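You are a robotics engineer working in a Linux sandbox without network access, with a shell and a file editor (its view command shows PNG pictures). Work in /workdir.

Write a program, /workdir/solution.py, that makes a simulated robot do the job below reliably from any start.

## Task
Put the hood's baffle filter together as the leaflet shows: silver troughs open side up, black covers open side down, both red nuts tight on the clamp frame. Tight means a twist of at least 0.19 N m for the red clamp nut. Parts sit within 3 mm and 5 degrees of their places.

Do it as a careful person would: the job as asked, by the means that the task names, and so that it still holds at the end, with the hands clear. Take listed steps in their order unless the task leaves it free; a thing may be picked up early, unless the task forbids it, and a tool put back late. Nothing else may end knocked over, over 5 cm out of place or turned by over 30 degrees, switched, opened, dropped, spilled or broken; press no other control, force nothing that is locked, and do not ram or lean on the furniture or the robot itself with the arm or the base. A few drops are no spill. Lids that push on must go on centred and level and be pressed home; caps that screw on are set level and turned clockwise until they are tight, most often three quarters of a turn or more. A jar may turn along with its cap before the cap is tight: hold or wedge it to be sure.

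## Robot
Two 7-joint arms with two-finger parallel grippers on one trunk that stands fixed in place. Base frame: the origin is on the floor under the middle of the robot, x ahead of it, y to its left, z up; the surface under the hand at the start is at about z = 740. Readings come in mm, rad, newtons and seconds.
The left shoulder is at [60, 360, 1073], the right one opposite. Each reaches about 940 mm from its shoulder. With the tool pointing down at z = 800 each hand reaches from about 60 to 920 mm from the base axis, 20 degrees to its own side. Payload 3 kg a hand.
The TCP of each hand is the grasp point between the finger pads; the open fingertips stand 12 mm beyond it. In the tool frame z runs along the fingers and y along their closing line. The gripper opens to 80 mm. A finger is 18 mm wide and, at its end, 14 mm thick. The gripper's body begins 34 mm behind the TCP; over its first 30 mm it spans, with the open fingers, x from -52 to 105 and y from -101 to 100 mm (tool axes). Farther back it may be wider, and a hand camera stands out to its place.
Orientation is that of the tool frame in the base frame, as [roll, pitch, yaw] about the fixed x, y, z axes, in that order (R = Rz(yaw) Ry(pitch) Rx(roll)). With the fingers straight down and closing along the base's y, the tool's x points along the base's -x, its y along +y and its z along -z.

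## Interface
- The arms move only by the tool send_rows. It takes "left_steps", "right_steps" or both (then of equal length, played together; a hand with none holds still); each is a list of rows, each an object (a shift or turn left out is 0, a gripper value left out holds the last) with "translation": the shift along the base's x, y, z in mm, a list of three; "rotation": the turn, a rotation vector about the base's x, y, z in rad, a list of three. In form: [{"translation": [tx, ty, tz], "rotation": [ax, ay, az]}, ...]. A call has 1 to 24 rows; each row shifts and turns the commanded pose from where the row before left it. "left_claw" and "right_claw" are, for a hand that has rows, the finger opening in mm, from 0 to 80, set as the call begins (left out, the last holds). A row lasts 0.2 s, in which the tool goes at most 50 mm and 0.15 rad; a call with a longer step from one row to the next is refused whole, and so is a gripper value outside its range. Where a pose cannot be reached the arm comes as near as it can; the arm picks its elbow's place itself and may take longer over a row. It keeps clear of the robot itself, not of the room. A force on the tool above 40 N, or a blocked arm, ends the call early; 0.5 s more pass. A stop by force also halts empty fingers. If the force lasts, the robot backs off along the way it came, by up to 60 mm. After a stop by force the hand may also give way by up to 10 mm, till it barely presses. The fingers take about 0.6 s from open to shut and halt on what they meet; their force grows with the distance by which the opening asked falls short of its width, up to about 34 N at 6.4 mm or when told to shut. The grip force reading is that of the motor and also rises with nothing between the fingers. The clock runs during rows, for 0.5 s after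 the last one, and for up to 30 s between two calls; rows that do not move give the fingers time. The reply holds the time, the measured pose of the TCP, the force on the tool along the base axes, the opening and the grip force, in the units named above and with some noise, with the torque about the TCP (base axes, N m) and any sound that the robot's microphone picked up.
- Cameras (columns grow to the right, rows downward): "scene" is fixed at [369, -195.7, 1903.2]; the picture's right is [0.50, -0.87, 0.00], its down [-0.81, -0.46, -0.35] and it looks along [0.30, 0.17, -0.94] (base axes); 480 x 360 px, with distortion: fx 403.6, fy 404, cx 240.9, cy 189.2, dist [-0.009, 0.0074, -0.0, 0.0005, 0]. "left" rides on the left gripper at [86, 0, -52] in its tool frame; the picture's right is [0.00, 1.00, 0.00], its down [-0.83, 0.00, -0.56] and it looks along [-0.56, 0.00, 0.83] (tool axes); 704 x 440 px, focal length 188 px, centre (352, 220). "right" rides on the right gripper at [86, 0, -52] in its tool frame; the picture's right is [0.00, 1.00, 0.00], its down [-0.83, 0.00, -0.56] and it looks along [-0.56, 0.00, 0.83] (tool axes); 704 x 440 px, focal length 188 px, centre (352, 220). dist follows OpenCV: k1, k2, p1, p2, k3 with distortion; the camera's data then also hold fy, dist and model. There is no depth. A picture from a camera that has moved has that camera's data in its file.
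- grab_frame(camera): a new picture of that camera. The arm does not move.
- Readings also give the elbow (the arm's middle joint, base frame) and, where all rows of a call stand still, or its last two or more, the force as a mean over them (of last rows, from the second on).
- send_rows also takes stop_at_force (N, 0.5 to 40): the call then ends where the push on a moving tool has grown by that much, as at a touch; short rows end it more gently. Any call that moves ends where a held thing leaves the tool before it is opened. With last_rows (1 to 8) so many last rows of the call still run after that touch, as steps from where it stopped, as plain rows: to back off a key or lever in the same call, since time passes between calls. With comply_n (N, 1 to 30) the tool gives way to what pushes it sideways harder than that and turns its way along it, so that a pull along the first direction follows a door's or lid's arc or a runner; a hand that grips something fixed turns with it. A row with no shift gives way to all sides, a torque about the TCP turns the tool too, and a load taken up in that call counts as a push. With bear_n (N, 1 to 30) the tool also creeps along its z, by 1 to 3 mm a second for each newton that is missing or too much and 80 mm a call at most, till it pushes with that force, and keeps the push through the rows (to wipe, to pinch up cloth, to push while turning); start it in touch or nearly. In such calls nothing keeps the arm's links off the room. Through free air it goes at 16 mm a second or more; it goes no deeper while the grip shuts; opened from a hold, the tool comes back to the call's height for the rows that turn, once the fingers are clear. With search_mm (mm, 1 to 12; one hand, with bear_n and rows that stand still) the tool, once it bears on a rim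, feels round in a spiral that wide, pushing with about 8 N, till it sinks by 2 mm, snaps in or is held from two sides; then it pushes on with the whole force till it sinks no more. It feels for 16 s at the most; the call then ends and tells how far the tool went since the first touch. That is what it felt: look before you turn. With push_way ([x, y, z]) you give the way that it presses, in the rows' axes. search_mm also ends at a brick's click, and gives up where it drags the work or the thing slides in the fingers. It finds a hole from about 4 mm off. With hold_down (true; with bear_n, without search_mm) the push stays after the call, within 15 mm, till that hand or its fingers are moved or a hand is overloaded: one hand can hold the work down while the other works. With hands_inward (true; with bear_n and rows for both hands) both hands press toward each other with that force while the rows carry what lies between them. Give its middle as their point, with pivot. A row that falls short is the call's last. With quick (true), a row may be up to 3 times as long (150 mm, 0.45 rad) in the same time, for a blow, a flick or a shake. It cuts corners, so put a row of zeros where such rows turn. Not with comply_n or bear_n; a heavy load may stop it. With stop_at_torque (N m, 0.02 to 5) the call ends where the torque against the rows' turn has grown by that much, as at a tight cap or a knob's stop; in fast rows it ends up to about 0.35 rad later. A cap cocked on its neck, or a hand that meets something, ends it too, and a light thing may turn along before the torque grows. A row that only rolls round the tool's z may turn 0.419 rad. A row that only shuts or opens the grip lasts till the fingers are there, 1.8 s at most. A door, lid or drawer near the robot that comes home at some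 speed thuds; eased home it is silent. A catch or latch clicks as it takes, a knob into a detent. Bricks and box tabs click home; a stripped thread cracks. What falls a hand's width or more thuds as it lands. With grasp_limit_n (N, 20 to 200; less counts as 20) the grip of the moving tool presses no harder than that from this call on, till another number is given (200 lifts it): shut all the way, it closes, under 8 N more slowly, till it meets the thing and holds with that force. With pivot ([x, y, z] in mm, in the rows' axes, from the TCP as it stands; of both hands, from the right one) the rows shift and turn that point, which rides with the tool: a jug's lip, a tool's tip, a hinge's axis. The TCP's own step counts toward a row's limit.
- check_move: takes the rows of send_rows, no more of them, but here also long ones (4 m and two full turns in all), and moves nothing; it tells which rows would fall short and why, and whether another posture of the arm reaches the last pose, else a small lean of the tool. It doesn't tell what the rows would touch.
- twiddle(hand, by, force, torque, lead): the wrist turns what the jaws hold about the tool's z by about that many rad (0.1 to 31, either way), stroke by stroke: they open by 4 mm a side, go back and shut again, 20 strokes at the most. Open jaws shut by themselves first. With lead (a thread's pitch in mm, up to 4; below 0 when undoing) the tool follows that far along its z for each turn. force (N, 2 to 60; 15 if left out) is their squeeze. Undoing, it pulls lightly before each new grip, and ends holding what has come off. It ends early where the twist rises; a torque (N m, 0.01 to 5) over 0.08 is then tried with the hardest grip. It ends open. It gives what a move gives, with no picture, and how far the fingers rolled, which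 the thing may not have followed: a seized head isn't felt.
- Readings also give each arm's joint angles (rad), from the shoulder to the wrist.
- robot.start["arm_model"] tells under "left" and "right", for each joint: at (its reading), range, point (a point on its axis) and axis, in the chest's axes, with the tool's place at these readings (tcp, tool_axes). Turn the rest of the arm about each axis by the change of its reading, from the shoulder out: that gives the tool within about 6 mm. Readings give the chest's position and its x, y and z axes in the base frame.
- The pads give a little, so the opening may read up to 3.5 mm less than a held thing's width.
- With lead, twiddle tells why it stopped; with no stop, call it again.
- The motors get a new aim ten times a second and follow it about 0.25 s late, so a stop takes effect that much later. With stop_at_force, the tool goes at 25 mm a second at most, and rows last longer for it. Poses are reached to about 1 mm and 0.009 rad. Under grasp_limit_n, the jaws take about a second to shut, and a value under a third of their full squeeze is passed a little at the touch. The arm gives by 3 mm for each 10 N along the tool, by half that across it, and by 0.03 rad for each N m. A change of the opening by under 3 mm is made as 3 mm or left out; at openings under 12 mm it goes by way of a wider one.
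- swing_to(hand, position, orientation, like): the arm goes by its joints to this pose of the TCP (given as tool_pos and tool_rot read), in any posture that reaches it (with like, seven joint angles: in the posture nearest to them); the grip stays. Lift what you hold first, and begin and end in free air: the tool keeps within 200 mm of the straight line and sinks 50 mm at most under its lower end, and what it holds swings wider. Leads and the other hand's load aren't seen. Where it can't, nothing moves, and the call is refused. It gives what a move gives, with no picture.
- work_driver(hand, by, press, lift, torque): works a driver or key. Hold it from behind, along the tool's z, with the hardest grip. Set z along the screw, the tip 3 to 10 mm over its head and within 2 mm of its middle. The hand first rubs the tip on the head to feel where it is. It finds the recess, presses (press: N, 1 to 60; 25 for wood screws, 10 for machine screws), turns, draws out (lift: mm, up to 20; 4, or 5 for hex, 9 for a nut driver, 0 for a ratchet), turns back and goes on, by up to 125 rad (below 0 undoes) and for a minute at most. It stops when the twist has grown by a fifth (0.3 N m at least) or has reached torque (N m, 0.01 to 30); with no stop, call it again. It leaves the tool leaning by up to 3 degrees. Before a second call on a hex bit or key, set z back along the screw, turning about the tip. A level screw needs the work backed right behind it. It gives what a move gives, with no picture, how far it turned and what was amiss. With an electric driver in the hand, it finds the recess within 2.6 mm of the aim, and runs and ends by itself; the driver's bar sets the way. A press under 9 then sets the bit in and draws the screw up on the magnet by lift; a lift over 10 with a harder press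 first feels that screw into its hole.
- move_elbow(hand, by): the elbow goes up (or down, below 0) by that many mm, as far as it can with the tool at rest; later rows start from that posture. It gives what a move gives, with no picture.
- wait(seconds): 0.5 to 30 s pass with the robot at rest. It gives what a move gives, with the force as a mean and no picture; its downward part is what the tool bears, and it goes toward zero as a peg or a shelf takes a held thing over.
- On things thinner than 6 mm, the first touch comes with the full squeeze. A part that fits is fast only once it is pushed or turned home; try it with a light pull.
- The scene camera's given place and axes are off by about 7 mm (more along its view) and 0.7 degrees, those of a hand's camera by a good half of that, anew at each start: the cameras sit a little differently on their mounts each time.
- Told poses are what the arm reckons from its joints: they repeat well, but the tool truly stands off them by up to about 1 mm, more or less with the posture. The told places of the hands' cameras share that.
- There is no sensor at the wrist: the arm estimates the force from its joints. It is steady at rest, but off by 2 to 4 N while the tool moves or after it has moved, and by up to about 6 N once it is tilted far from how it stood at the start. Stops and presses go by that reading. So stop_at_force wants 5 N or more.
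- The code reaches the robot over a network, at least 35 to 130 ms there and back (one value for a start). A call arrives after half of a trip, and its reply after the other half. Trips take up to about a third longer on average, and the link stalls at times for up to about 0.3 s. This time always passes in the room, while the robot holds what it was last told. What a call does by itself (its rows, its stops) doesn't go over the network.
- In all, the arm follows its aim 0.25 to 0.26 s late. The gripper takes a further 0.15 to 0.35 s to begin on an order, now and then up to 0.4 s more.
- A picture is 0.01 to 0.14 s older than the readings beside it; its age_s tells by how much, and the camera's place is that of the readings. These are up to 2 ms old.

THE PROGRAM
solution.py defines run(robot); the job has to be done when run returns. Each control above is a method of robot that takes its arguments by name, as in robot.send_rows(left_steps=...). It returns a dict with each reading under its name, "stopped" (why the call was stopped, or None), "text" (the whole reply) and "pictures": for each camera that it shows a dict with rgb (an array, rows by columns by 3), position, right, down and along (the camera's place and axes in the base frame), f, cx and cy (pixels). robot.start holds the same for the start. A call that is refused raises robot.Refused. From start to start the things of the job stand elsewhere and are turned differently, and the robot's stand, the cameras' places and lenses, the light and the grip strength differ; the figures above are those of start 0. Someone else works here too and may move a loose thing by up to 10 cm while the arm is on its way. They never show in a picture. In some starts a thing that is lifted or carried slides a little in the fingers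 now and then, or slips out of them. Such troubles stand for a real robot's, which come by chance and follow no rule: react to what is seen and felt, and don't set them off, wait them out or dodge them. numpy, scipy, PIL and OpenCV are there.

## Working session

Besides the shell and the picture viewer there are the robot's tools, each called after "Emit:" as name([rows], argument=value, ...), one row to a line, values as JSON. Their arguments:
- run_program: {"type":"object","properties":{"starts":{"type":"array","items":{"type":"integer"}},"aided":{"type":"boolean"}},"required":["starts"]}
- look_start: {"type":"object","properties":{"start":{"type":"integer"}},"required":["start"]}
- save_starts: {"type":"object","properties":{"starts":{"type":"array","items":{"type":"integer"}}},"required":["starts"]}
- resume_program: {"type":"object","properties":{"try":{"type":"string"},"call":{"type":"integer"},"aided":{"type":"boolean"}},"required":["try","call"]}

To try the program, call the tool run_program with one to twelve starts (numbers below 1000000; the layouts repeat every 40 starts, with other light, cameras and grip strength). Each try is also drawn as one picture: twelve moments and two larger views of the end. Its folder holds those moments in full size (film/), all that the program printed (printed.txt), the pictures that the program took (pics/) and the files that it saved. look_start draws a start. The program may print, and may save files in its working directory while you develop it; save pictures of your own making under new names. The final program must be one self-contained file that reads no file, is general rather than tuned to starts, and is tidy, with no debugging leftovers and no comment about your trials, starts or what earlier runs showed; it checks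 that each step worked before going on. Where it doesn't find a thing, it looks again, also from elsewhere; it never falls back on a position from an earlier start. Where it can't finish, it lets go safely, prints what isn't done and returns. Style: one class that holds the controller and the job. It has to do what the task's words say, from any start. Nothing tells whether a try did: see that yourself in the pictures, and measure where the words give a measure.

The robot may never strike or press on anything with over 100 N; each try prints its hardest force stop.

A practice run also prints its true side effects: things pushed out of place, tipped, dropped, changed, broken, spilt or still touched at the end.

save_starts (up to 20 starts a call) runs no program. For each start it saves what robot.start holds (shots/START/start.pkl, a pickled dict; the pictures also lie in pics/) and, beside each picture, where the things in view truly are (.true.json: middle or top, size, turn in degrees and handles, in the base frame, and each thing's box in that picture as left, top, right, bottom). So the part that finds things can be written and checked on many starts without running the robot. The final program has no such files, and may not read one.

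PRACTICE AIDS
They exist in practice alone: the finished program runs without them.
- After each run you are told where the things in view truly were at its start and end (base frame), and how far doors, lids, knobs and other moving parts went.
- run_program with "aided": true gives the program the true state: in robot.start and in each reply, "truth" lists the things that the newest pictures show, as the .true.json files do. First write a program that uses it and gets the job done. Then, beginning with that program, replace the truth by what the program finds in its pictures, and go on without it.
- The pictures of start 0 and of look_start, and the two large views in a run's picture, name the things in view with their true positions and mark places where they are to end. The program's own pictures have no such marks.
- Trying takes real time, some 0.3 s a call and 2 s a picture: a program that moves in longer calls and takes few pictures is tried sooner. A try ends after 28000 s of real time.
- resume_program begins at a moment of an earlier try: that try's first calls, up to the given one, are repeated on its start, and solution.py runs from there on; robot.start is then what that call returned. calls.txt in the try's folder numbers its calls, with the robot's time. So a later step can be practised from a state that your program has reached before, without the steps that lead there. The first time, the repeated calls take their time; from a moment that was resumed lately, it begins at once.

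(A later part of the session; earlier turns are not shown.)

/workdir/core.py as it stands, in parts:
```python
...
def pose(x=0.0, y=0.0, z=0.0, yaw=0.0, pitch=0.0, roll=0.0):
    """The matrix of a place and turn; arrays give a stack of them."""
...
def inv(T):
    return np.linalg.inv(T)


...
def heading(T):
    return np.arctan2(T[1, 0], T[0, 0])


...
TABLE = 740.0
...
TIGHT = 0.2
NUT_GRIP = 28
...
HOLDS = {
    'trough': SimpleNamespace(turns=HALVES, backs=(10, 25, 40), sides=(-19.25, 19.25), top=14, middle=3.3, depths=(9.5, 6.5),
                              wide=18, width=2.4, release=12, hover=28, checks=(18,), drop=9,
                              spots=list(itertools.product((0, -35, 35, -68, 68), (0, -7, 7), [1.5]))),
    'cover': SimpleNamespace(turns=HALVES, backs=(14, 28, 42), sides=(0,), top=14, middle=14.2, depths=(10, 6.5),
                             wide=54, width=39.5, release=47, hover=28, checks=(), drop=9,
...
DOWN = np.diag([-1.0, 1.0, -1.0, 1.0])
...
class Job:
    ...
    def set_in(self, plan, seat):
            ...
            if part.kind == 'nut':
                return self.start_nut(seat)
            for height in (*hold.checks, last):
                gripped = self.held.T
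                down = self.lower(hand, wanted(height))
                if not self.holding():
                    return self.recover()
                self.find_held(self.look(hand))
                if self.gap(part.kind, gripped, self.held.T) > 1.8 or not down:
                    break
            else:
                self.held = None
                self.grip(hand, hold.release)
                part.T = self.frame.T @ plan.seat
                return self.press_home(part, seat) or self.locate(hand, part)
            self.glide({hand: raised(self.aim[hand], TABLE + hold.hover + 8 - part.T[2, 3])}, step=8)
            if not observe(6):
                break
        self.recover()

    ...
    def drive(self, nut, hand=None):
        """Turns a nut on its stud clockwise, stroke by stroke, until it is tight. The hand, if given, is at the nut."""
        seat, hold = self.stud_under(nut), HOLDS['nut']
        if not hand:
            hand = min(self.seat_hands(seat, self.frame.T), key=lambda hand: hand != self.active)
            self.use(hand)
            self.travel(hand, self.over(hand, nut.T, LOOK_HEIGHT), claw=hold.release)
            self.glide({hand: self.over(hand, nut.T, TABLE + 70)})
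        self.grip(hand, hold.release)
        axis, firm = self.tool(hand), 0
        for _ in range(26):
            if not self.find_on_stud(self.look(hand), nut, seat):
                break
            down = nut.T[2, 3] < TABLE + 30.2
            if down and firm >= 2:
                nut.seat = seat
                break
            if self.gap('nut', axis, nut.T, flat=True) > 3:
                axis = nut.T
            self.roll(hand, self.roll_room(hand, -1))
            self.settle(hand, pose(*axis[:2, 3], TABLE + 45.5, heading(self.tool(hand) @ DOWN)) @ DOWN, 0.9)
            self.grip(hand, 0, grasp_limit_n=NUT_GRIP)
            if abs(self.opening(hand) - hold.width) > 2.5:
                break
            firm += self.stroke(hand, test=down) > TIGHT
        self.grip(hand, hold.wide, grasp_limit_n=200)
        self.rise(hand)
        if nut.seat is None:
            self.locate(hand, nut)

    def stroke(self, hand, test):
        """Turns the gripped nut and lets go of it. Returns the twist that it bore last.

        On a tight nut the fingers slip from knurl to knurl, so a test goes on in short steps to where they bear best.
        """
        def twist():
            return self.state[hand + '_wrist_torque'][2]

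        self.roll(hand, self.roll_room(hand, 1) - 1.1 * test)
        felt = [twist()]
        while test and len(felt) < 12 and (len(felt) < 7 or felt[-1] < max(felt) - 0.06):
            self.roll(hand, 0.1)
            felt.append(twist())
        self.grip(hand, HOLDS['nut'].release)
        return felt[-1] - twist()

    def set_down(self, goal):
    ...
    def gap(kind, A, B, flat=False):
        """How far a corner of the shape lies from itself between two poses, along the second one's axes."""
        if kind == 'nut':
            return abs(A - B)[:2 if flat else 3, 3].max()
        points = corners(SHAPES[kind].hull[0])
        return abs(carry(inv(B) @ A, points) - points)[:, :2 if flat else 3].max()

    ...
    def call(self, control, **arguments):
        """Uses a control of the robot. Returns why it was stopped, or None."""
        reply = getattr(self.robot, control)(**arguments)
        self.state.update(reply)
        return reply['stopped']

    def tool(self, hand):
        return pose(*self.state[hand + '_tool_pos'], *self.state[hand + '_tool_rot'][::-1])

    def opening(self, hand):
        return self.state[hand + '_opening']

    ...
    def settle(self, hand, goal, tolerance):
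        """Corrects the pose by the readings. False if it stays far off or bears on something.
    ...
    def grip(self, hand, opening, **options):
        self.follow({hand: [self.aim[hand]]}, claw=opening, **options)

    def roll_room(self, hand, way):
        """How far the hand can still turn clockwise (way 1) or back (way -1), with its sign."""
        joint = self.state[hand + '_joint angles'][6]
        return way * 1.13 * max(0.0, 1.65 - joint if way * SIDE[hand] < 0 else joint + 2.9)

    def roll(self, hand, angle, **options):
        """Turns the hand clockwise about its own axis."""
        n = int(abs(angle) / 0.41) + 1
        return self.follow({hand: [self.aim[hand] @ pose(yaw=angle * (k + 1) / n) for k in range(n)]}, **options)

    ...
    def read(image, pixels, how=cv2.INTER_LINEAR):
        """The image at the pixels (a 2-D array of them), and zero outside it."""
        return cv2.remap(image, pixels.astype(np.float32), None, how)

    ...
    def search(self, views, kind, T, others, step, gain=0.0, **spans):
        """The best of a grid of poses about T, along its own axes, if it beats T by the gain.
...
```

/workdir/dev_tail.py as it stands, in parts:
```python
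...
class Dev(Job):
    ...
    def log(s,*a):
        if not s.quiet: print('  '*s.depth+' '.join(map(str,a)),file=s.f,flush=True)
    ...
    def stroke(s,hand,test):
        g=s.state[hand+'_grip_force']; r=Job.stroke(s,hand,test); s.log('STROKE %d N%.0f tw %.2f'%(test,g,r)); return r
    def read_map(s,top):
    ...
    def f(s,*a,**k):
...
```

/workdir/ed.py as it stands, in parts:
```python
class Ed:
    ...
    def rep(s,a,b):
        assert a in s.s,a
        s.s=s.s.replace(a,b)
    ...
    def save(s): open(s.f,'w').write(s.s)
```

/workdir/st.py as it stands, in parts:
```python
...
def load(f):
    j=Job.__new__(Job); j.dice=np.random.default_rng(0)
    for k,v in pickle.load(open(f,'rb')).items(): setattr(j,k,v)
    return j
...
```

```bash
cd /workdir; cat > tq.py <<'E'
import pickle,sys,glob,re,numpy as np
rows=[]
for d in sorted(glob.glob('runs/03[38]_*')):
    M={m['n']:m for m in pickle.load(open(d+'/meta.pkl','rb'))}; L=open(d+'/log.txt').read().split('\n')
    def ang(n):
        m=M[n]; T=m['truth']; f=[t for t in T if t['name']=='filter frame'][0]
        k=min((t for t in T if 'nut' in t['name']),key=lambda t:np.linalg.norm(m['tool'][:2,3]-t['centre'][:2]))
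        return (k['yaw']-f['yaw'])%360
    for i,l in enumerate(L):
        m=re.search(r'STROKE (\S+) N(\S+) tw (\S+)',l)
        if not m: continue
        tz=[];j=i-1
        while 'grasp_limit' not in L[j]:
            x=re.search(r' tz (\S+)',L[j])
            if x: tz.append(float(x.group(1)))
            j-=1
        t0=float(re.search(r' tz (\S+)',L[j]).group(1)); tz=tz[::-1]
        while not re.search(r'fit p(\d+) nut',L[j]): j-=1
        a=ang(int(re.search(r'fit p(\d+) nut',L[j]).group(1)))
        j=i
        while j<len(L) and not re.search(r'fit p(\d+) nut',L[j]): j+=1
        if j==len(L): continue
        b=ang(int(re.search(r'fit p(\d+) nut',L[j]).group(1)))
        turn=(a-b+5)%360-5
        rows.append((d[5:],int(m.group(1)),int(m.group(2)),turn,t0,tz))
pickle.dump(rows,open('tq.pkl','wb'))
for name,sel in (('tight',lambda r:r[1] and r[3]<20),('loose',lambda r:r[1] and r[3]>262),('mid',lambda r:r[1] and 20<=r[3]<=262)):
    R=[r for r in rows if sel(r)]
    print(name,len(R))
    for r in R[-14:]: print('  ',r[0],r[2],r[3],'t0 %.2f'%r[4],' '.join('%.0f'%(100*x) for x in r[5][:-1]),'| %.0f'%(100*r[5][-1]))
    m=np.array([np.mean(r[5][:-1]) for r in R]); e=np.array([r[5][-1] for r in R]); sd=np.array([np.std(r[5][:-1],ddof=1) for r in R])
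    print('  mean felt %.3f sd %.3f min %.3f max %.3f; after %.3f sd %.3f; diff %.3f sd %.3f; within sd %.3f'%(m.mean(),m.std(),m.min(),m.max(),e.mean(),e.std(),(m-e).mean(),(m-e).std(),sd.mean()))
E
python tq.py; grep -B16 -A3 "STROKE 1" runs/038_start102/log.txt | tail -20 | cut -c1-200
```

```text
tight 84
   038_start108 25 2.0 t0 -0.05 11 14 6 -6 -6 7 0 -13 -7 -20 15 | -9
   038_start108 25 3.0 t0 -0.15 7 3 12 11 1 -14 19 | -13
   038_start109 25 3.0 t0 0.10 19 8 -5 29 31 18 21 -1 39 | 2
   038_start109 25 4.0 t0 0.04 20 32 5 14 23 21 23 27 | 17
   038_start109 25 1.0 t0 0.09 18 36 15 -3 37 32 15 19 23 35 | 1
   038_start109 25 6.0 t0 0.25 42 45 30 46 35 44 42 | 19
   038_start48 24 4.0 t0 0.04 8 10 22 7 14 2 26 | 4
   038_start48 24 7.0 t0 0.06 8 13 -12 -9 -19 12 7 | -11
   038_start48 24 4.0 t0 -0.18 16 22 23 13 -7 13 24 | 5
   038_start48 24 1.0 t0 -0.11 6 12 15 8 5 -6 13 | -23
   038_start48 24 1.0 t0 -0.29 -14 25 3 0 -14 -2 21 | -7
   038_start56 25 9.0 t0 0.04 16 17 9 38 26 19 9 -10 17 21 12 -7 | -16
   038_start56 26 4.0 t0 0.05 20 23 12 6 34 22 24 14 0 11 6 15 | -11
   038_start56 26 5.0 t0 0.04 -2 11 27 12 7 24 -8 22 | -2
  mean felt 0.116 sd 0.125 min -0.201 max 0.406; after -0.020 sd 0.148; diff 0.136 sd 0.094; within sd 0.119
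loose 58
   038_start104 25 296.0 t0 0.06 20 41 28 13 12 15 13 7 13 15 9 9 | 16
   038_start105 31 300.0 t0 0.07 3 5 8 3 -12 -5 -3 -7 0 5 | 0
   038_start105 31 291.0 t0 -0.08 6 2 9 18 3 1 -2 1 -3 4 2 11 | 22
   038_start106 29 315.0 t0 -0.05 10 9 7 10 2 -3 -6 -1 -4 3 -6 -7 | -14
   038_start107 25 263.0 t0 -0.11 -19 -8 2 -20 0 -6 19 | -23
   038_start107 25 271.0 t0 0.07 -4 -11 -14 -4 -11 -2 -8 | -7
   038_start107 24 277.0 t0 -0.05 -4 -19 3 -9 -10 -20 -8 -1 | 0
   038_start108 25 292.0 t0 -0.17 -17 -12 -1 -12 -15 -15 -21 -12 -27 -20 -8 -17 | -11
   038_start108 25 287.0 t0 -0.11 -11 -25 -27 -16 -5 -9 -13 -16 -13 -21 -17 -14 | -21
   038_start109 25 272.0 t0 0.07 -4 -9 6 -4 -13 -8 15 | 17
   038_start109 25 296.0 t0 0.28 23 32 25 34 26 28 26 17 27 29 | 30
   038_start56 26 290.0 t0 -0.02 2 0 -2 10 13 7 -1 1 3 1 3 8 | 11
   038_start56 25 286.0 t0 -0.15 1 0 -11 -10 -18 -19 -15 -7 -4 | -9
   038_start56 26 278.0 t0 -0.19 -4 0 -13 -11 13 30 9 -3 26 | -9
  mean felt -0.011 sd 0.103 min -0.200 max 0.267; after 0.003 sd 0.136; diff -0.014 sd 0.090; within sd 0.074
mid 40
   038_start104 25 29.0 t0 0.01 -9 1 -8 -21 -9 14 20 | -9
   038_start104 24 57.0 t0 0.11 19 0 24 23 31 29 23 13 6 10 30 | 2
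   038_start105 31 221.0 t0 0.02 -1 18 33 20 11 8 10 37 | 4
   038_start105 31 73.0 t0 0.18 5 -3 33 34 23 16 11 36 | 10
   038_start106 29 212.0 t0 0.01 -23 19 18 12 24 18 28 | -1
   038_start106 29 46.0 t0 -0.07 14 22 3 31 14 3 18 -2 4 32 | -13
   038_start107 25 261.0 t0 -0.08 -8 -19 -29 -18 -22 -25 -12 | -23
   038_start107 25 58.0 t0 0.12 -7 32 37 13 23 1 6 33 | 1
   038_start108 26 47.0 t0 0.00 25 3 4 4 20 15 13 -3 -6 2 27 | -11
   038_start108 26 257.0 t0 -0.01 -5 -18 -21 -22 -4 6 2 | -1
   038_start108 26 133.0 t0 -0.16 1 -8 -7 2 29 8 8 -6 -28 9 20 11 | -3
   038_start109 26 247.0 t0 0.11 15 44 22 32 23 20 4 10 22 25 20 28 | 12
   038_start109 25 256.0 t0 0.32 47 54 54 40 40 35 32 31 43 55 | 34
   038_start56 26 260.0 t0 -0.01 12 19 27 35 20 23 19 48 | 15
  mean felt 0.126 sd 0.145 min -0.270 max 0.431; after 0.010 sd 0.130; diff 0.116 sd 0.089; within sd 0.121
      #554 t803 send_ r1 (468.6 110.2 784.6|y-45.6 p0.3 r0.1) e [-0.2 -0.6 -2.4] o 36.9 N0 F [-0.3, -0.4, -0.6] tz 0.02 q3 0.07 q7 1.70 ey -173 {'right_claw': 37}
      STROKE 0 N24 tw 0.15
      fit p555 nut (468.9 111.1 769.7|y-162.3 p0.0 r-0.0) share 0.91 TRUE d[-0.1  0.1  0.2] yaw -77.3 tilt 0
      fit p555 clamp (575.1 144.5 765.2|y18.1 p0.0 r-0.1) share 0.76 TRUE d[ 0.1  0.6 -0. ] yaw 0.1 tilt 0
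      #556 t806 send_ r13 (468.9 110.4 784.8|y-107.5 p0.2 r-0.1) e [ 0.1 -0.4 -2.2] o 36.9 N0 F [-1.0, 0.0, -1.6] tz -0.05 q3 0.90 q7 -2.96 ey -288 
      #557 t808 send_ r1 (469.0 110.3 784.3|y-108.0 p0.1 r-0.2) e [ 0.2 -0.5 -2.7] o 25.1 N25 F [-0.2, 0.7, -1.3] tz 0.05 q3 0.90 q7 -2.95 ey -287 {'grasp_limit_n': 28, 'right_claw': 0}
      #558 t812 send_ r11 (469.2 110.3 784.1|y17.0 p-0.1 r0.0) e [ 0.4 -0.5 -2.9] o 25.1 N25 F [-0.1, 1.4, 0.1] tz 0.22 q3 0.27 q7 0.76 ey -196 
      #559 t813 send_ r1 (469.3 110.2 784.4|y11.4 p0.0 r0.0) e [ 0.5 -0.6 -2.6] o 25.1 N24 F [-1.4, 0.2, -2.7] tz 0.11 q3 0.25 q7 0.84 ey -194 
      #560 t814 send_ r1 (469.2 110.6 784.4|y5.6 p0.0 r0.0) e [ 0.4 -0.2 -2.6] o 25.1 N25 F [-0.6, 0.5, -1.9] tz 0.15 q3 0.23 q7 0.93 ey -191 
      #561 t814 send_ r1 (469.3 110.6 784.6|y-0.1 p0.1 r0.0) e [ 0.5 -0.2 -2.4] o 25.1 N24 F [-1.1, 0.3, -1.2] tz 0.04 q3 0.21 q7 1.01 ey -189 
      #562 t815 send_ r1 (469.2 110.5 784.3|y-5.9 p0.0 r-0.0) e [ 0.4 -0.3 -2.7] o 25.1 N25 F [-0.9, 2.4, -2.5] tz 0.06 q3 0.19 q7 1.10 ey -187 
      #563 t816 send_ r1 (469.2 110.4 784.2|y-11.5 p0.0 r0.0) e [ 0.4 -0.4 -2.8] o 25.1 N24 F [-1.4, 0.1, -2.7] tz -0.03 q3 0.17 q7 1.18 ey -184 
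      #564 t817 send_ r1 (468.9 110.4 784.4|y-17.5 p0.0 r-0.0) e [ 0.1 -0.4 -2.6] o 25.1 N25 F [-0.2, -0.1, -2.0] tz -0.11 q3 0.15 q7 1.27 ey -182 
      #565 t818 send_ r1 (468.9 110.4 784.3|y-22.7 p0.0 r0.1) e [ 0.1 -0.4 -2.7] o 25.1 N24 F [-1.2, 1.1, -2.8] tz 0.04 q3 0.13 q7 1.35 ey -179 
      #566 t818 send_ r1 (468.9 110.3 784.5|y-28.6 p0.1 r0.2) e [ 0.1 -0.5 -2.5] o 25.1 N25 F [-1.2, 0.9, -2.2] tz 0.22 q3 0.11 q7 1.44 ey -178 
      #567 t820 send_ r1 (469.0 110.3 784.5|y-28.6 p0.1 r0.1) e [ 0.2 -0.5 -2.5] o 37.0 N0 F [-0.3, 1.7, -0.3] tz -0.01 q3 0.11 q7 1.44 ey -178 {'right_claw': 37}
      STROKE 1 N25 tw 0.23
      fit p568 nut (468.1 110.8 769.2|y-162.3 p0.0 r-0.0) share 0.87 TRUE d[ 0.1 -0.2  0.7] yaw 23.7 tilt 0
      fit p568 clamp (574.5 144.1 765.4|y18.2 p0.0 r-0.0) share 0.82 TRUE d[0.5 0.1 0.2] yaw 0.2 tilt 0
      #569 t822 send_ r1 (469.0 110.3 784.6|y-28.6 p0.1 r0.1) e [ 0.2 -0.5 -2.4] o 37.0 N0 F [-0.1, 1.7, -0.4] tz 0.0 q3 0.11 q7 1.44 ey -178 {'grasp_limit_n': 200, 'right_claw': 37}
```

```bash
cd /workdir; cat > tq2.py <<'E'
import pickle,sys,glob,re,numpy as np
rows=[]
for d in sorted(glob.glob('runs/'+sys.argv[1])):
    M={m['n']:m for m in pickle.load(open(d+'/meta.pkl','rb'))}; L=open(d+'/log.txt').read().split('\n')
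    def ang(n):
        m=M[n]; T=m['truth']; f=[t for t in T if t['name']=='filter frame'][0]
        k=min((t for t in T if 'nut' in t['name']),key=lambda t:np.linalg.norm(m['tool'][:2,3]-t['centre'][:2]))
        return (k['yaw']-f['yaw'])%360
    def vals(l):
        x=re.search(r'\|y(\S+) .* o (\S+) N(\S+) F \[(.*?)\] tz (\S+)',l)
        return x and (float(x[1]),float(x[2]),float(x[3]),eval(x[4]),float(x[5]))
    for i,l in enumerate(L):
        m=re.search(r'STROKE (\S+) N(\S+) tw (\S+)',l)
        if not m: continue
        V=[];j=i-1
        while 'grasp_limit' not in L[j]:
            if vals(L[j]): V.append(vals(L[j]))
            j-=1
        V.append(vals(L[j])); V=V[::-1]
        while not re.search(r'fit p(\d+) nut',L[j]): j-=1
        a=ang(int(re.search(r'fit p(\d+) nut',L[j]).group(1)))
        j=i
        while j<len(L) and not re.search(r'fit p(\d+) nut',L[j]): j+=1
        if j==len(L): continue
        b=ang(int(re.search(r'fit p(\d+) nut',L[j]).group(1)))
        turn=(a-b+5)%360-5; hand=(V[0][0]-V[-2][0])%360
        rows.append(dict(run=d[5:],test=int(m.group(1)),N=int(m.group(2)),turn=turn,hand=hand,V=V,tw=float(m[3]),n=i))
pickle.dump(rows,open('tq.pkl','wb'))
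if __name__=='__main__':
  for name,sel in (('tight',lambda r:r['test'] and r['turn']<20),('loose',lambda r:r['test'] and r['hand']-r['turn']<6),('mid',lambda r:r['test'] and 20<=r['turn']<=r['hand']-6)):
    R=[r for r in rows if sel(r)]
    print(name,len(R))
    for r in R[-12:]: print('  ',r['run'],r['N'],'%d/%d'%(r['turn'],r['hand']),' '.join('%.0f'%(10*(v[1]-25)) for v in r['V'][:-1]),'|',' '.join('%.0f'%(100*(v[4]-r['V'][-1][4])) for v in r['V'][1:-1]))
    s=np.array([np.ptp([v[1] for v in r['V'][1:-1]]) for r in R]); print('  ptp',np.percentile(s,[0,5,25,50,75,95,100]).round(2))
E
python tq2.py '03[38]_*'
```

```text
tight 84
   038_start109 25 3/281 0 4 0 -2 -3 0 2 2 -2 -3 | 17 6 -7 27 29 16 19 -3 37
   038_start109 25 4/276 0 4 4 0 -3 -2 2 2 0 | 3 15 -12 -3 6 4 6 10
   038_start109 25 1/286 4 0 4 2 -2 -2 0 4 4 0 -3 | 17 35 14 -4 36 31 14 18 22 34
   038_start109 25 6/278 2 4 2 -2 -3 0 4 4 | 23 26 11 27 16 25 23
   038_start48 24 4/274 -3 -3 -1 1 3 1 -1 -3 | 4 6 18 3 10 -2 22
   038_start48 24 7/270 3 -1 3 3 3 -3 -3 1 | 19 24 -1 2 -8 23 18
   038_start48 24 4/271 1 -1 1 3 3 1 -3 -1 | 11 17 18 8 -12 8 19
   038_start48 24 1/271 -3 -1 -1 3 3 1 -3 -1 | 29 35 38 31 28 17 36
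   038_start48 24 1/271 -3 -1 -1 3 3 3 -1 -3 | -7 32 10 7 -7 5 28
   038_start56 25 9/290 -2 2 2 -2 -2 2 2 2 -2 -2 -2 2 2 | 32 33 25 54 42 35 25 6 33 37 28 9
   038_start56 26 4/290 -2 2 2 2 -2 -2 2 2 2 -2 -2 -2 2 | 31 34 23 17 45 33 35 25 11 22 17 26
   038_start56 26 5/280 -2 2 -2 -2 2 2 2 -2 -2 | 0 13 29 14 9 26 -6 24
  ptp [0.3  0.4  0.5  0.6  0.63 0.8  0.9 ]
loose 60
   038_start106 29 315/314 -2 -2 -6 -6 -6 -6 -6 -6 -6 -6 -6 -6 -6 | 24 23 21 24 16 11 8 13 10 17 8 7
   038_start107 25 261/262 -3 -3 -3 -3 -3 -3 -3 -3 | 15 4 -6 5 1 -2 11
   038_start107 25 263/261 1 1 1 1 1 1 1 1 | 4 15 25 3 23 17 42
   038_start107 25 271/269 -2 -2 -2 -3 -3 -3 -3 -3 | 3 -4 -7 3 -4 5 -1
   038_start107 24 277/276 -3 -3 -3 -3 -3 -3 -3 -3 -3 | -4 -19 3 -9 -10 -20 -8 -1
   038_start108 25 292/295 0 0 -4 -4 -4 -4 -4 -4 -4 -4 -4 -4 -4 | -6 -1 10 -1 -4 -4 -10 -1 -16 -9 3 -6
   038_start108 25 287/286 4 4 4 4 4 4 4 4 4 4 4 4 4 | 10 -4 -6 5 16 12 8 5 8 0 4 7
   038_start108 26 257/258 -4 -4 -4 -4 -4 -4 -4 -4 | -4 -17 -20 -21 -3 7 3
   038_start109 25 272/271 -3 -3 -3 -3 -3 -3 -3 -3 | -21 -26 -11 -21 -30 -25 -2
   038_start109 25 296/297 -3 -3 -3 -3 -3 -3 -3 -3 -3 -3 -3 | -7 2 -5 4 -4 -2 -4 -13 -3 -1
   038_start56 26 290/291 5 5 5 5 5 5 5 5 5 5 5 5 5 | -9 -11 -13 -1 2 -4 -12 -10 -8 -10 -8 -3
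   038_start56 25 286/287 2 2 2 2 2 2 2 2 2 2 | 10 9 -2 -1 -9 -10 -6 2 5
  ptp [0.   0.   0.   0.   0.   0.21 0.4 ]
mid 38
   038_start104 24 57/288 2 2 3 2 -1 -2 1 3 3 1 -2 -1 | 17 -2 22 21 29 27 21 11 4 8 28
   038_start105 31 221/288 -4 -4 -4 1 3 1 -2 -4 -2 | -5 14 29 16 7 4 6 33
   038_start105 31 73/267 1 1 -4 -4 1 3 1 -2 -4 | -5 -13 23 24 13 6 1 26
   038_start106 29 212/285 2 -2 -2 2 2 2 -2 -2 | -22 20 19 13 25 19 29
   038_start106 29 46/285 -2 2 2 -2 -2 -2 2 2 2 -2 -2 | 27 35 16 44 27 16 31 11 17 45
   038_start107 25 58/275 -3 0 -3 0 1 2 0 -3 -2 | -8 31 36 12 22 0 5 32
   038_start108 26 47/288 -4 0 4 4 0 -4 0 4 4 0 -4 0 | 36 14 15 15 31 26 24 8 5 13 38
   038_start108 26 133/289 0 4 4 0 -4 0 4 4 0 0 -4 0 4 | 4 -5 -4 5 32 11 11 -3 -25 12 23 14
   038_start109 26 247/298 -3 -3 -3 -3 0 4 4 -2 -3 -2 2 4 0 | 3 32 10 20 11 8 -8 -2 10 13 8 16
   038_start109 25 256/296 -3 -3 -3 -3 0 4 4 0 -3 -2 2 | 13 20 20 6 6 1 -2 -3 9 21
   038_start56 26 260/266 -2 -2 -2 -2 -2 -2 -2 -2 -2 | -3 4 12 20 5 8 4 33
   038_start56 26 278/286 -2 -2 -2 -2 -2 -2 -2 -2 -2 2 | 5 9 -4 -2 22 39 18 6 35
  ptp [0.   0.26 0.4  0.6  0.6  0.71 0.8 ]
```

```bash
cd /workdir; cat > tq3.py <<'E'
import pickle,numpy as np,collections
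rows=pickle.load(open('tq.pkl','rb'))
for name,sel in (('tight',lambda r:r['test'] and r['turn']<20),('loose',lambda r:r['test'] and r['hand']-r['turn']<6),('mid',lambda r:r['test'] and 20<=r['turn']<=r['hand']-6)):
    R=[r for r in rows if sel(r)]
    tv=np.array([abs(np.diff([v[1] for v in r['V'][1:-1]])).sum() for r in R])
    ud=np.array([min(np.clip(d,0,9).sum(),np.clip(-d,0,9).sum()) for r in R for d in [np.diff([v[1] for v in r['V'][1:-1]])]])
    print(name,len(R),'tv',np.percentile(tv,[0,5,25,50,75,95,100]).round(2),'updown',np.percentile(ud,[0,5,25,50,75,95,100]).round(2))
R=[r for r in rows if r['test'] and r['turn']<20]
for lo,hi in ((0,24),(25,25),(26,27),(28,40)):
    B=collections.defaultdict(list)
    for r in R:
        if not lo<=r['N']<=hi: continue
        o=np.array([v[1] for v in r['V'][1:-1]]); t=np.array([v[4] for v in r['V'][1:-1]])-r['V'][-1][4]
        for i in range(len(o)-1):
            lev=int(o[i]>o.min()+0.15)+int(o[i]>o.max()-0.15)
            B[(lev,int(np.sign(round(o[i+1]-o[i],1))))].append(t[i])
    print(lo,hi,' '.join('%s:%.2f±%.2f(%d)'%(k,np.mean(v),np.std(v)/len(v)**.5,len(v)) for k,v in sorted(B.items()) if len(v)>3))
# nuts accepted: last strokes
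import itertools
for run,g in itertools.groupby(rows,lambda r:r['run']):
    g=list(g); ends=[a for a,b in zip(g,g[1:]+[None]) if a['test'] and (b is None or not b['test'])]
    print(run,[('%d/%d'%(e['turn'],e['hand'])) for e in ends],end='; ')
E
python tq3.py; cat tw.py | head -40
```

```text
tight 84 tv [0.6  1.2  1.2  1.6  2.   2.48 2.8 ] updown [0.3  0.4  0.57 0.6  0.92 1.2  1.4 ]
loose 60 tv [0.   0.   0.   0.   0.   0.21 0.4 ] updown [0. 0. 0. 0. 0. 0. 0.]
mid 38 tv [0.   0.34 1.   1.45 2.   2.6  3.2 ] updown [0.   0.   0.4  0.6  0.97 1.26 1.6 ]
0 24 (0, 0):-0.00±0.03(21) (0, 1):0.17±0.02(42) (1, -1):0.04±0.02(47) (1, 0):0.15±0.05(8) (1, 1):0.19±0.02(49) (2, -1):0.08±0.02(48) (2, 0):0.17±0.02(41)
25 25 (0, -1):-0.05±0.05(4) (0, 0):0.02±0.04(15) (0, 1):0.21±0.03(34) (1, -1):0.06±0.02(38) (1, 0):0.12±0.03(13) (1, 1):0.21±0.02(36) (2, -1):0.12±0.02(42) (2, 0):0.15±0.03(35)
26 27 (0, 0):0.11±0.03(12) (0, 1):0.18±0.03(21) (1, -1):0.01±0.02(17) (1, 0):0.24±0.06(4) (1, 1):0.21±0.03(18) (2, -1):0.12±0.03(22) (2, 0):0.22±0.03(22)
28 40 (0, 0):0.11±0.04(29) (0, 1):0.30±0.03(16) (1, -1):0.13±0.03(6) (1, 0):0.27±0.06(4) (2, -1):0.13±0.03(19) (2, 0):0.19±0.03(24)
033_start41 ['2/281', '1/275']; 033_start44 ['4/280', '2/295']; 033_start45 ['2/272', '4/270']; 033_start46 ['281/280', '1/288']; 033_start48 ['0/273', '2/287']; 033_start49 ['1/265', '2/298']; 033_start51 ['18/286', '4/290']; 033_start52 ['3/272', '2/297']; 033_start53 ['2/311', '3/288']; 033_start54 ['5/288', '2/278']; 038_start100 ['1/272', '1/266']; 038_start101 ['8/285', '6/284']; 038_start102 ['1/262', '281/280']; 038_start103 ['8/281', '4/284']; 038_start104 ['4/269', '3/265']; 038_start105 ['3/287', '4/274']; 038_start106 ['4/289', '4/291']; 038_start107 ['3/284', '2/279']; 038_start108 ['2/266', '3/258']; 038_start109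 ['1/286', '6/278']; 038_start48 ['4/274', '1/271']; 038_start56 ['4/290', '5/280']; import re,glob,sys
for f in sorted(glob.glob('runs/%s/log.txt'%sys.argv[1])):
    L=open(f).read().split('\n'); out=[]
    for i,l in enumerate(L):
        if 'the torque grew' in l:
            r=[x for x in L[i-1:i+4] if re.match(r'\s*#',x)][:3]
            t=[float(re.search(r'tz (\S+)',x).group(1)) for x in r]
            if len(r)==3 and '_claw' in r[2] and '_claw' not in r[1]: out.append('%s:%.2f/%.2f'%(r[0].split()[0],t[0]-t[2],t[1]-t[2]))
            else: out.append('-')
    print(f[5:-8],' '.join(out))
```

```bash
cd /workdir; cat > x2.py <<'E'


def run(robot):
    j=Job(robot); h='right'
    def tz(n=5):
        v=[]
        for _ in range(n):
            j.call('wait',seconds=0.5); v.append(j.state[h+'_wrist_torque'][2])
        return np.array(v)
    def tr():
        j.call('grab_frame',camera=h); T=j.state['truth']; f=[t for t in T if t['name']=='filter frame'][0]
        n=min((t for t in T if 'nut' in t['name']),key=lambda t:np.linalg.norm(j.tool(h)[:2,3]-t['centre'][:2]))
        return 'nut %d frame %d %s'%((n['yaw']-f['yaw'])%360,f['yaw'],n['centre'])
    axis=j.tool(h); print(tr(),tz(8))
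    for lim,steps,big in ((28,14,0),(28,0,1),(28,14,0),(200,14,0),(200,0,1),(200,14,0)):
        j.roll(h,j.roll_room(h,-1) if big else max(j.roll_room(h,-1),-1.3))
        j.settle(h,pose(*axis[:2,3],TABLE+45.5,heading(j.tool(h)@DOWN))@DOWN,0.9)
        b=tz(); j.grip(h,0,grasp_limit_n=lim); out=[]
        if big: j.roll(h,j.roll_room(h,1))
        for k in range(steps):
            j.roll(h,0.07); t0=j.state[h+'_wrist_torque'][2]; v=tz(4); out.append('%.0f/%.0f(%.1f)'%(100*t0,100*v.mean(),j.opening(h)))
        N=j.state[h+'_grip_force']; j.grip(h,37); a=tz()
        print(lim,'N%.0f'%N,'before %.0f'%(100*b.mean()),*out,'after %.0f sd %.0f'%(100*a.mean(),100*a.std()),tr())
E
cat core.py x2.py > solution.py; python -c "import solution"; grep -n "^569\|^570" runs/038_start102/calls.txt | cut -c1-200
```

```text
569:569 821.5 s send_rows
570:570 823.4 s send_rows
```

Emit:
resume_program(try="038_start102", call=569, aided=true)

```text
start 102: the program ran to its end; ended at 1205 s after 377 calls; force stops 0; side effects: none; picture: runs/039_start102/film.png
truly, at the start (base frame, mm): filter frame middle [580.0, 138.0, 760.0], turned 21.0 degrees; silver trough middle [487.0, 353.0, 747.0], turned -79.0 degrees; silver trough middle [695.0, 379.0, 747.0], turned 0.0 degrees; silver trough middle [786.0, 378.0, 747.0], turned -2.0 degrees; silver trough middle [887.0, 328.0, 747.0], turned -18.0 degrees; black cover middle [687.0, 500.0, 747.0], turned -91.0 degrees; black cover middle [748.0, 651.0, 747.0], turned -92.0 degrees; black cover middle [626.0, -119.0, 747.0], turned 1.0 degrees; clamp frame middle [775.0, -183.0, 756.0], turned -91.0 degrees; red clamp nut middle [560.0, -39.0, 747.0], turned -3.0 degrees; red clamp nut middle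 [489.0, -307.0, 747.0], turned 120.0 degrees
truly, at the end (base frame, mm): filter frame middle [577.0, 139.0, 760.0], turned 16.0 degrees; silver trough middle [654.0, 162.0, 751.0], turned -164.0 degrees; silver trough middle [602.0, 147.0, 751.0], turned -164.0 degrees; silver trough middle [550.0, 133.0, 751.0], turned -165.0 degrees; silver trough middle [498.0, 118.0, 751.0], turned -165.0 degrees; black cover middle [524.0, 125.0, 758.0], turned -165.0 degrees; black cover middle [576.0, 140.0, 758.0], turned -165.0 degrees; black cover middle [628.0, 154.0, 758.0], turned 16.0 degrees; clamp frame middle [577.0, 139.0, 781.0], turned -164.0 degrees; red clamp nut middle [684.0, 169.0, 776.0], turned -31.0 degrees; red clamp nut middle [470.0, 110.0, 776.0], turned 113.0 degrees
nut 156 frame 18 [468.0, 111.0, 776.0] [0.   0.   0.   0.   0.   0.   0.   0.02]
28 N24 before 12 13/8(24.9) 13/11(24.9) -12/-10(24.9) 5/-5(24.9) 1/-6(24.7) 10/6(24.7) 17/4(24.7) 24/3(24.7) 17/-0(24.7) 28/18(24.7) 31/21(24.7) 34/19(24.7) 44/20(24.7) 35/26(24.9) after 14 sd 0 nut 113 frame 18 [468.0, 111.0, 776.0]
28 N24 before 5 after 8 sd 0 nut 110 frame 17 [470.0, 110.0, 776.0]
28 N25 before 4 7/5(24.7) 23/9(24.7) 9/-2(24.9) 28/15(25.1) 24/8(25.3) 22/6(25.3) 17/10(25.3) 24/8(24.9) 5/5(24.7) 26/15(24.7) 23/7(24.9) 8/-4(25.1) 31/15(25.3) 16/6(25.3) after -1 sd 1 nut 109 frame 17 [469.0, 110.0, 776.0]
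200 N36 before -5 28/11(24.5) 41/26(24.7) 56/25(24.9) 31/7(25.1) 40/19(25.1) 3/-20(24.9) 28/7(24.5) 24/-0(24.5) 41/15(24.5) 50/25(24.9) 41/26(25.1) 23/5(25.1) 6/-8(25.1) 16/0(24.9) after 0 sd 1 nut 103 frame 17 [468.0, 111.0, 776.0]
200 N36 before 2 after -4 sd 1 nut 99 frame 16 [471.0, 109.0, 776.0]
200 N36 before 10 43/29(25.1) 33/8(25.1) 25/3(24.9) 2/-13(24.5) 22/2(24.5) 21/-1(24.5) 45/36(24.7) 46/24(25.1) 13/1(25.1) 27/10(25.1) 23/5(24.9) 16/7(24.5) 42/25(24.5) 52/32(24.5) after 19 sd 1 nut 97 frame 16 [470.0, 110.0, 776.0]
```

```bash
cd /workdir; for d in runs/0[0-3]*; do n=$(grep -c "STROKE" $d/log.txt 2>/dev/null); [ "${n:-0}" -gt 0 ] && echo -n "$(basename $d):$(grep -o "STROKE . N[0-9]*" $d/log.txt | awk '{print $3}' | sort | uniq -c | sort -rn | head -1 | awk '{print $2}') "; done; echo; grep -n "NUT_GRIP" core_0*.py | head; grep -il "crack" runs/*/log.txt | head
```

```text
031_start19: 033_start41:N25 033_start44:N23 033_start45:N25 033_start46:N27 033_start48:N24 033_start49:N23 033_start51:N30 033_start52:N26 033_start53:N31 033_start54:N27 034_start11:N25 037_start4:N26 038_start100:N24 038_start101:N25 038_start102:N25 038_start103:N26 038_start104:N25 038_start105:N31 038_start106:N29 038_start107:N25 038_start108:N25 038_start109:N25 038_start48:N24 038_start56:N26 
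core_033.py:118:NUT_GRIP = 28
core_033.py:503:            self.grip(hand, 0, grasp_limit_n=NUT_GRIP)
core_037.py:124:NUT_GRIP = 28
core_037.py:528:            self.grip(hand, 0, grasp_limit_n=NUT_GRIP)
```

```bash
cd /workdir; cat > fr.py <<'E'
import pickle,glob,re,numpy as np,sys
for d in sorted(glob.glob('runs/'+sys.argv[1])):
    try: M=pickle.load(open(d+'/meta.pkl','rb')); L=open(d+'/log.txt').read()
    except Exception: continue
    ns=[int(x) for x in re.findall(r'#(\d+) .* o 2[45]\.\d N\d+ ',L)]
    N=[int(x) for x in re.findall(r' o 2[45]\.\d N(\d+) ',L)]
    if len(ns)<10: continue
    F=[(m['n'],t['yaw']) for m in M if m['truth'] and m['n']>ns[0] for t in m['truth'] if t['name']=='filter frame']
    if len(F)<3: continue
    y=np.unwrap([f[1] for f in F],period=360)
    print(d[5:],'N%d'%np.median(N),'maxstep %d total %d'%(abs(np.diff(y)).max(),np.ptp(y)),end=' | ')
E
python fr.py '0*'; grep -n "def stroke" -A25 core_026.py | head -60
```

```text
033_start41 N25 maxstep 1 total 2 | 033_start44 N23 maxstep 1 total 2 | 033_start45 N25 maxstep 1 total 3 | 033_start46 N27 maxstep 1 total 1 | 033_start48 N24 maxstep 1 total 4 | 033_start49 N23 maxstep 1 total 2 | 033_start51 N30 maxstep 1 total 1 | 033_start52 N26 maxstep 1 total 2 | 033_start53 N31 maxstep 2 total 7 | 033_start54 N27 maxstep 1 total 3 | 034_start11 N25 maxstep 1 total 3 | 036_start4 N34 maxstep 4 total 5 | 037_start4 N26 maxstep 1 total 3 | 038_start100 N25 maxstep 1 total 5 | 038_start101 N25 maxstep 1 total 1 | 038_start102 N25 maxstep 1 total 5 | 038_start103 N27 maxstep 2 total 2 | 038_start104 N25 maxstep 1 total 3 | 038_start105 N31 maxstep 1 total 1 | 038_start106 N29 maxstep 1 total 3 | 038_start107 N25 maxstep 2 total 4 | 038_start108 N25 maxstep 1 total 3 | 038_start109 N25 maxstep 1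 total 3 | 038_start48 N24 maxstep 1 total 3 | 038_start56 N26 maxstep 1 total 2 | 
```

```bash
cd /workdir; cat ed.py; cat > e2.py <<'E'
from ed import Ed
e=Ed('core.py')
e.rep("NUT_GRIP = 28\n","NUT_GRIP = 31.0\n")
e.rep("axis, firm = self.tool(hand), 0\n","axis, firm, limit = self.tool(hand), 0, NUT_GRIP\n")
e.rep("""            self.grip(hand, 0, grasp_limit_n=NUT_GRIP)
            if abs(self.opening(hand) - hold.width) > 2.5:
                break
            firm += self.stroke(hand, test=down) > TIGHT
""","""            self.grip(hand, 0, grasp_limit_n=limit)
            if abs(self.opening(hand) - hold.width) > 2.5:
                break
            limit = min(limit * NUT_GRIP / max(self.state[hand + '_grip_force'], 20), 2 * NUT_GRIP)
            firm += self.stroke(hand, test=down)
""")
a=open('core.py').read() if 0 else None
e.rep('''        """Turns the gripped nut and lets go of it. Returns the twist that it bore last.

        On a tight nut the fingers slip from knurl to knurl, so a test goes on in short steps to where they bear best.
        """
        def twist():
            return self.state[hand + '_wrist_torque'][2]

        self.roll(hand, self.roll_room(hand, 1) - 1.1 * test)
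        felt = [twist()]
        while test and len(felt) < 12 and (len(felt) < 7 or felt[-1] < max(felt) - 0.06):
            self.roll(hand, 0.1)
            felt.append(twist())
        self.grip(hand, HOLDS['nut'].release)
        return felt[-1] - twist()
''','''        """Turns the gripped nut and lets go of it. True if a test shows it to be tight.

        A tight nut stands still while the fingers ride up and down over its knurls. A test follows that in short
        steps and ends at one where they bear best; the twist is what the reading falls by as they open.
        """
        def twist():
            return self.state[hand + '_wrist_torque'][2]

        self.roll(hand, self.roll_room(hand, 1) - 1.1 * test)
        twists, widths = [twist()], [self.opening(hand)]
        while test and len(twists) < 12 and (len(twists) < 7 or twists[-1] < max(twists) - 0.06):
            self.roll(hand, 0.1)
            twists.append(twist())
            widths.append(self.opening(hand))
        self.grip(hand, HOLDS['nut'].release)
        steps = np.diff(widths)
        return min(steps[steps > 0].sum(), -steps[steps < 0].sum()) > 0.15 and twists[-1] - twist() > TIGHT
''')
e.rep("""                if self.gap(part.kind, gripped, self.held.T) > 1.8 or not down:
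                    break
""","""                if self.gap(part.kind, gripped, self.held.T) > 1.8 or not down:
                    tip = (inv(gripped) @ self.held.T)[2, 0]  # An end that caught has gone up: keep away from it.
                    plan.seat = plan.seat @ pose(-0.8 * np.sign(tip) * (abs(tip) > 0.015))
                    break
""")
e.save()
E
python e2.py; sed -i "s/s.log('STROKE %d N%.0f tw %.2f'%(test,g,r))/s.log('STROKE %d N%.0f tw %d'%(test,g,r))/" dev_tail.py; awk 'length>120{print FILENAME":"NR": "$0}' core.py | cut -c9-
```

```text
class Ed:
    def __init__(s,f): s.f=f; s.s=open(f).read()
    def rep(s,a,b):
        assert a in s.s,a
        s.s=s.s.replace(a,b)
    def cut(s,a,b,new):
        i=s.s.index(a); k=s.s.index(b,i); s.s=s.s[:i]+new+s.s[k:]
    def save(s): open(s.f,'w').write(s.s)
143:                          mirrored((-80, 80, 19.5, 19.5, 14.1, 14.1), (-80, 80, 17.7, 17.7, 2, 2), (-80, 80, 19.9, 19.9, 2, 2),
156:     'trough': SimpleNamespace(turns=HALVES, backs=(10, 25, 40), sides=(-19.25, 19.25), top=14, middle=3.3, depths=(9.5, 6.5),
167:     'frame': SimpleNamespace(turns=(-np.pi / 2, np.pi / 2), backs=(35, 70, -35), sides=(-STUD, STUD), top=24.5, depths=(6, 3.9),
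217:         print('Not done: ' + ', '.join(missing) if missing else 'The baffle filter is together and both nuts are tight.')
297:         for x, y, yaw in ((680, 240, 1.2), (690, 330, -1.2), (450, 300, 0.0)) + self.dice.uniform(-1, 0, (3, 3)) * (20, 10, 0.1):
320:         self.held = SimpleNamespace(hand=hand, part=part, T=inv(self.tool(hand) @ plan.skew) @ part.T, origin=part.T, lost=False)
427:         """Feels with the shut fingertips whether the part lies down in the seat, and rubs it in if it stands on an edge."""
505:             if kind == part.kind == 'nut' and not self.seated(seat) and np.hypot(*T[:2, 3]) < 6 and -3 < T[2, 3] < 11 and T[2, 2] > 0.98:
600:         return part.kind != 'nut' and all(other.kind == 'cover' and np.linalg.norm((other.T - part.T)[:2, 3]) > 40 for other in later)
631:         return max(carry(T, corners(SHAPES[kind].hull[0]))[:, 2].max() for kind, T in self.others(self.held and self.held.part))
713:         for turn, back, side, depth, tilt in itertools.product(hold.turns, hold.backs, hold.sides, hold.depths, np.radians(tilts)):
722:         for turn, tilt, x, z in itertools.product(np.arange(24) * np.pi / 12, np.radians((22, 10, 0, -20, -38)), (0, -4, 4), (4, 8, 10.5)):
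752:                              + np.linalg.norm(T[:2, 3] - self.frame.T[:2, 3]) / 300 + 15 * abs(share * lean) + self.tried[key])
753:                     plans.append(SimpleNamespace(hand=hand, part=part, turn=turn, grip=inv(part.T) @ T, skew=skew, key=key,
794:                         and self.can_go(plan.hand, where @ grip) and self.release_height(plan.part, where, grip) is not None):
809:         for x, y, turn in sorted(places, key=lambda place: np.linalg.norm(place[:2] - part.T[:2, 3]) + 40 * abs(place[2])):
842:         """The best ways for the shut fingertips to press on the part, as (hand, pose of the tool in the part's axes)."""
845:             base = inv(part.T) @ pose(*carry(part.T, NUT_MIDDLE)[0, :2], carry(part.T, SHAPES['nut'].points)[:, 2].max() - 14.5)
856:                                       and box_distance(SHAPES[part.kind].boxes, carry(grip, fingers)).min() > -0.1), 30))
865:         shifts = [length * np.array([np.cos(way), np.sin(way)]) for length in ((12, 25, 40) if in_frame else (45, 70, 100, 130, 160))
868:             shifts.sort(key=lambda shift: min(squeeze(parts[0], share * shift) for share in (0.3, 0.7)) < squeeze(parts[0], (0, 0)) - 1)
876:                 return SimpleNamespace(hand=hand, part=part, grip=grip, shift=shift, key=(self.next_seat(), hand, grip.tobytes()))
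895:                         and all(self.lies_well(frame, pose(x * share, y * share) @ frame.T, margin) for share in (1, 0.5))):
913:             if all(self.can_go(hand, self.over(hand, near, LOOK_HEIGHT, angle), 10) for angle in (-1.5, -0.75, 0, 0.75, 1.5)):
974:         roll += 2 * np.pi * np.round((self.state[hand + '_joint angles'][6] - roll) / (2 * np.pi)) * (start is self.aim[hand])
982:         rows = max(max(np.linalg.norm(d[:3]) / step, abs(d[3:]).sum() / min(0.14, step / 250)) for _, d in courses.values())
1009:             return min(elbow + [room(pose(*(a + share * d)) @ DOWN) for a, d in legs for share in np.linspace(0, 1, 13)])
1031:             like = [-SIDE[hand] * np.arctan2(y, x), shoulder, 0, elbow, 0, np.pi - shoulder - elbow, self.wrist_roll(hand, T)]
1100:         told[:3, :3] = Rotation.from_matrix(np.array([picture['right'], picture['down'], picture['along']]).T).as_matrix()
1105:         view = SimpleNamespace(hand=hand, told=told, tool=tool, f=picture['f'], centre=np.array([picture['cx'], picture['cy']]),
1197:         self.leaflet = self.spot(top.taken * free, free, solid(mirrored((-96, 96, -210, 210, 0, 1))), np.radians(np.arange(-15, 16)))[1]
1280:             T, share = max((self.refine([view], part.kind, T @ pose(x, y), others, sigma, 3, 0.37) for y, x in starts), key=lambda fit: fit[1])
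1283:                 slid, better = self.refine([view], part.kind, slid, others, [2, sigma[1], 1, 0.05, 1, sigma[5]], 3, 0.37)
1304:             i, j = np.moveaxis(np.clip((points[..., :2] - [MAP_X[0], MAP_Y[0]]) / CELL + 0.5, 0, np.array(floor.shape) - 1).astype(int), -1, 0)
1312:             scores = np.mean([self.match(view, flat, form.points[keep], form.ways[keep], slack) for view in views], axis=0)
1313:             scores = (scores - np.concatenate([doubt(some, slack) for some in np.array_split(flat, 20)])).reshape(poses.shape[:2])
1336:                 floor = np.maximum(floor, points[1::2, 2].min() * self.footprint([points], [MAP_X[0], MAP_Y[0]], floor.shape))
1344:         pitch, roll = dice.choice([0, 0.2, 0.2], n) * dice.normal(size=n), dice.choice([0, 0.3], n) * dice.normal(size=n)
1345:         T = pose(dice.normal(x, 40 * spread), dice.normal(y, 40 * spread), 0, dice.normal(yaw, 0.4 * spread), pitch, roll)
1350:         """Looks for a lost nut, which may lie any way up. The best pose meets the edges and fills what is red, and no more."""
1361:             filled = sum(self.blocked(form.boxes + [[-1], [1]], T, red, eye).sum() - self.blocked(form.boxes, T, other, eye).sum()
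1392:         return eye, ends[(clear > 0) & (hue > 0.45) & (glow > 0.4 * glow.max())], ends[(clear > 0) & (hue < 0.35) & ~hidden]
1397:         points = np.stack(np.meshgrid(steps + nut.T[0, 3], steps + nut.T[1, 3], TABLE + np.arange(4, 50, 3)), -1).reshape(len(steps), -1, 3)
1398:         red = [self.read(cv2.GaussianBlur(np.clip(view.red / 0.3 - 0.7, 0, 1), (0, 0), 5), self.project(view, points)[0]) for view in views]
1433:         edges = cv2.Canny((slope * cos).astype(np.int16), (slope * sin).astype(np.int16), floor, 1.8 * floor, L2gradient=True)
1461:         return SimpleNamespace(points=form.points[shown], ways=form.ways[shown], pixels=pixels[shown], scale=view.f / depth[shown],
1493:         axes = [np.arange(-int(span / step), int(span / step) + 1) * step / levers.get(name, 1) for name, span in spans.items()]
1524:                 moved = [self.project(view, carry(start @ nudge(d[:6]), line.points), view.told @ mount @ nudge(d[6:]))[0]
1540:         """Finds how the camera sits on its mount from views of the frame. Returns the frame and the share of edges met."""
```

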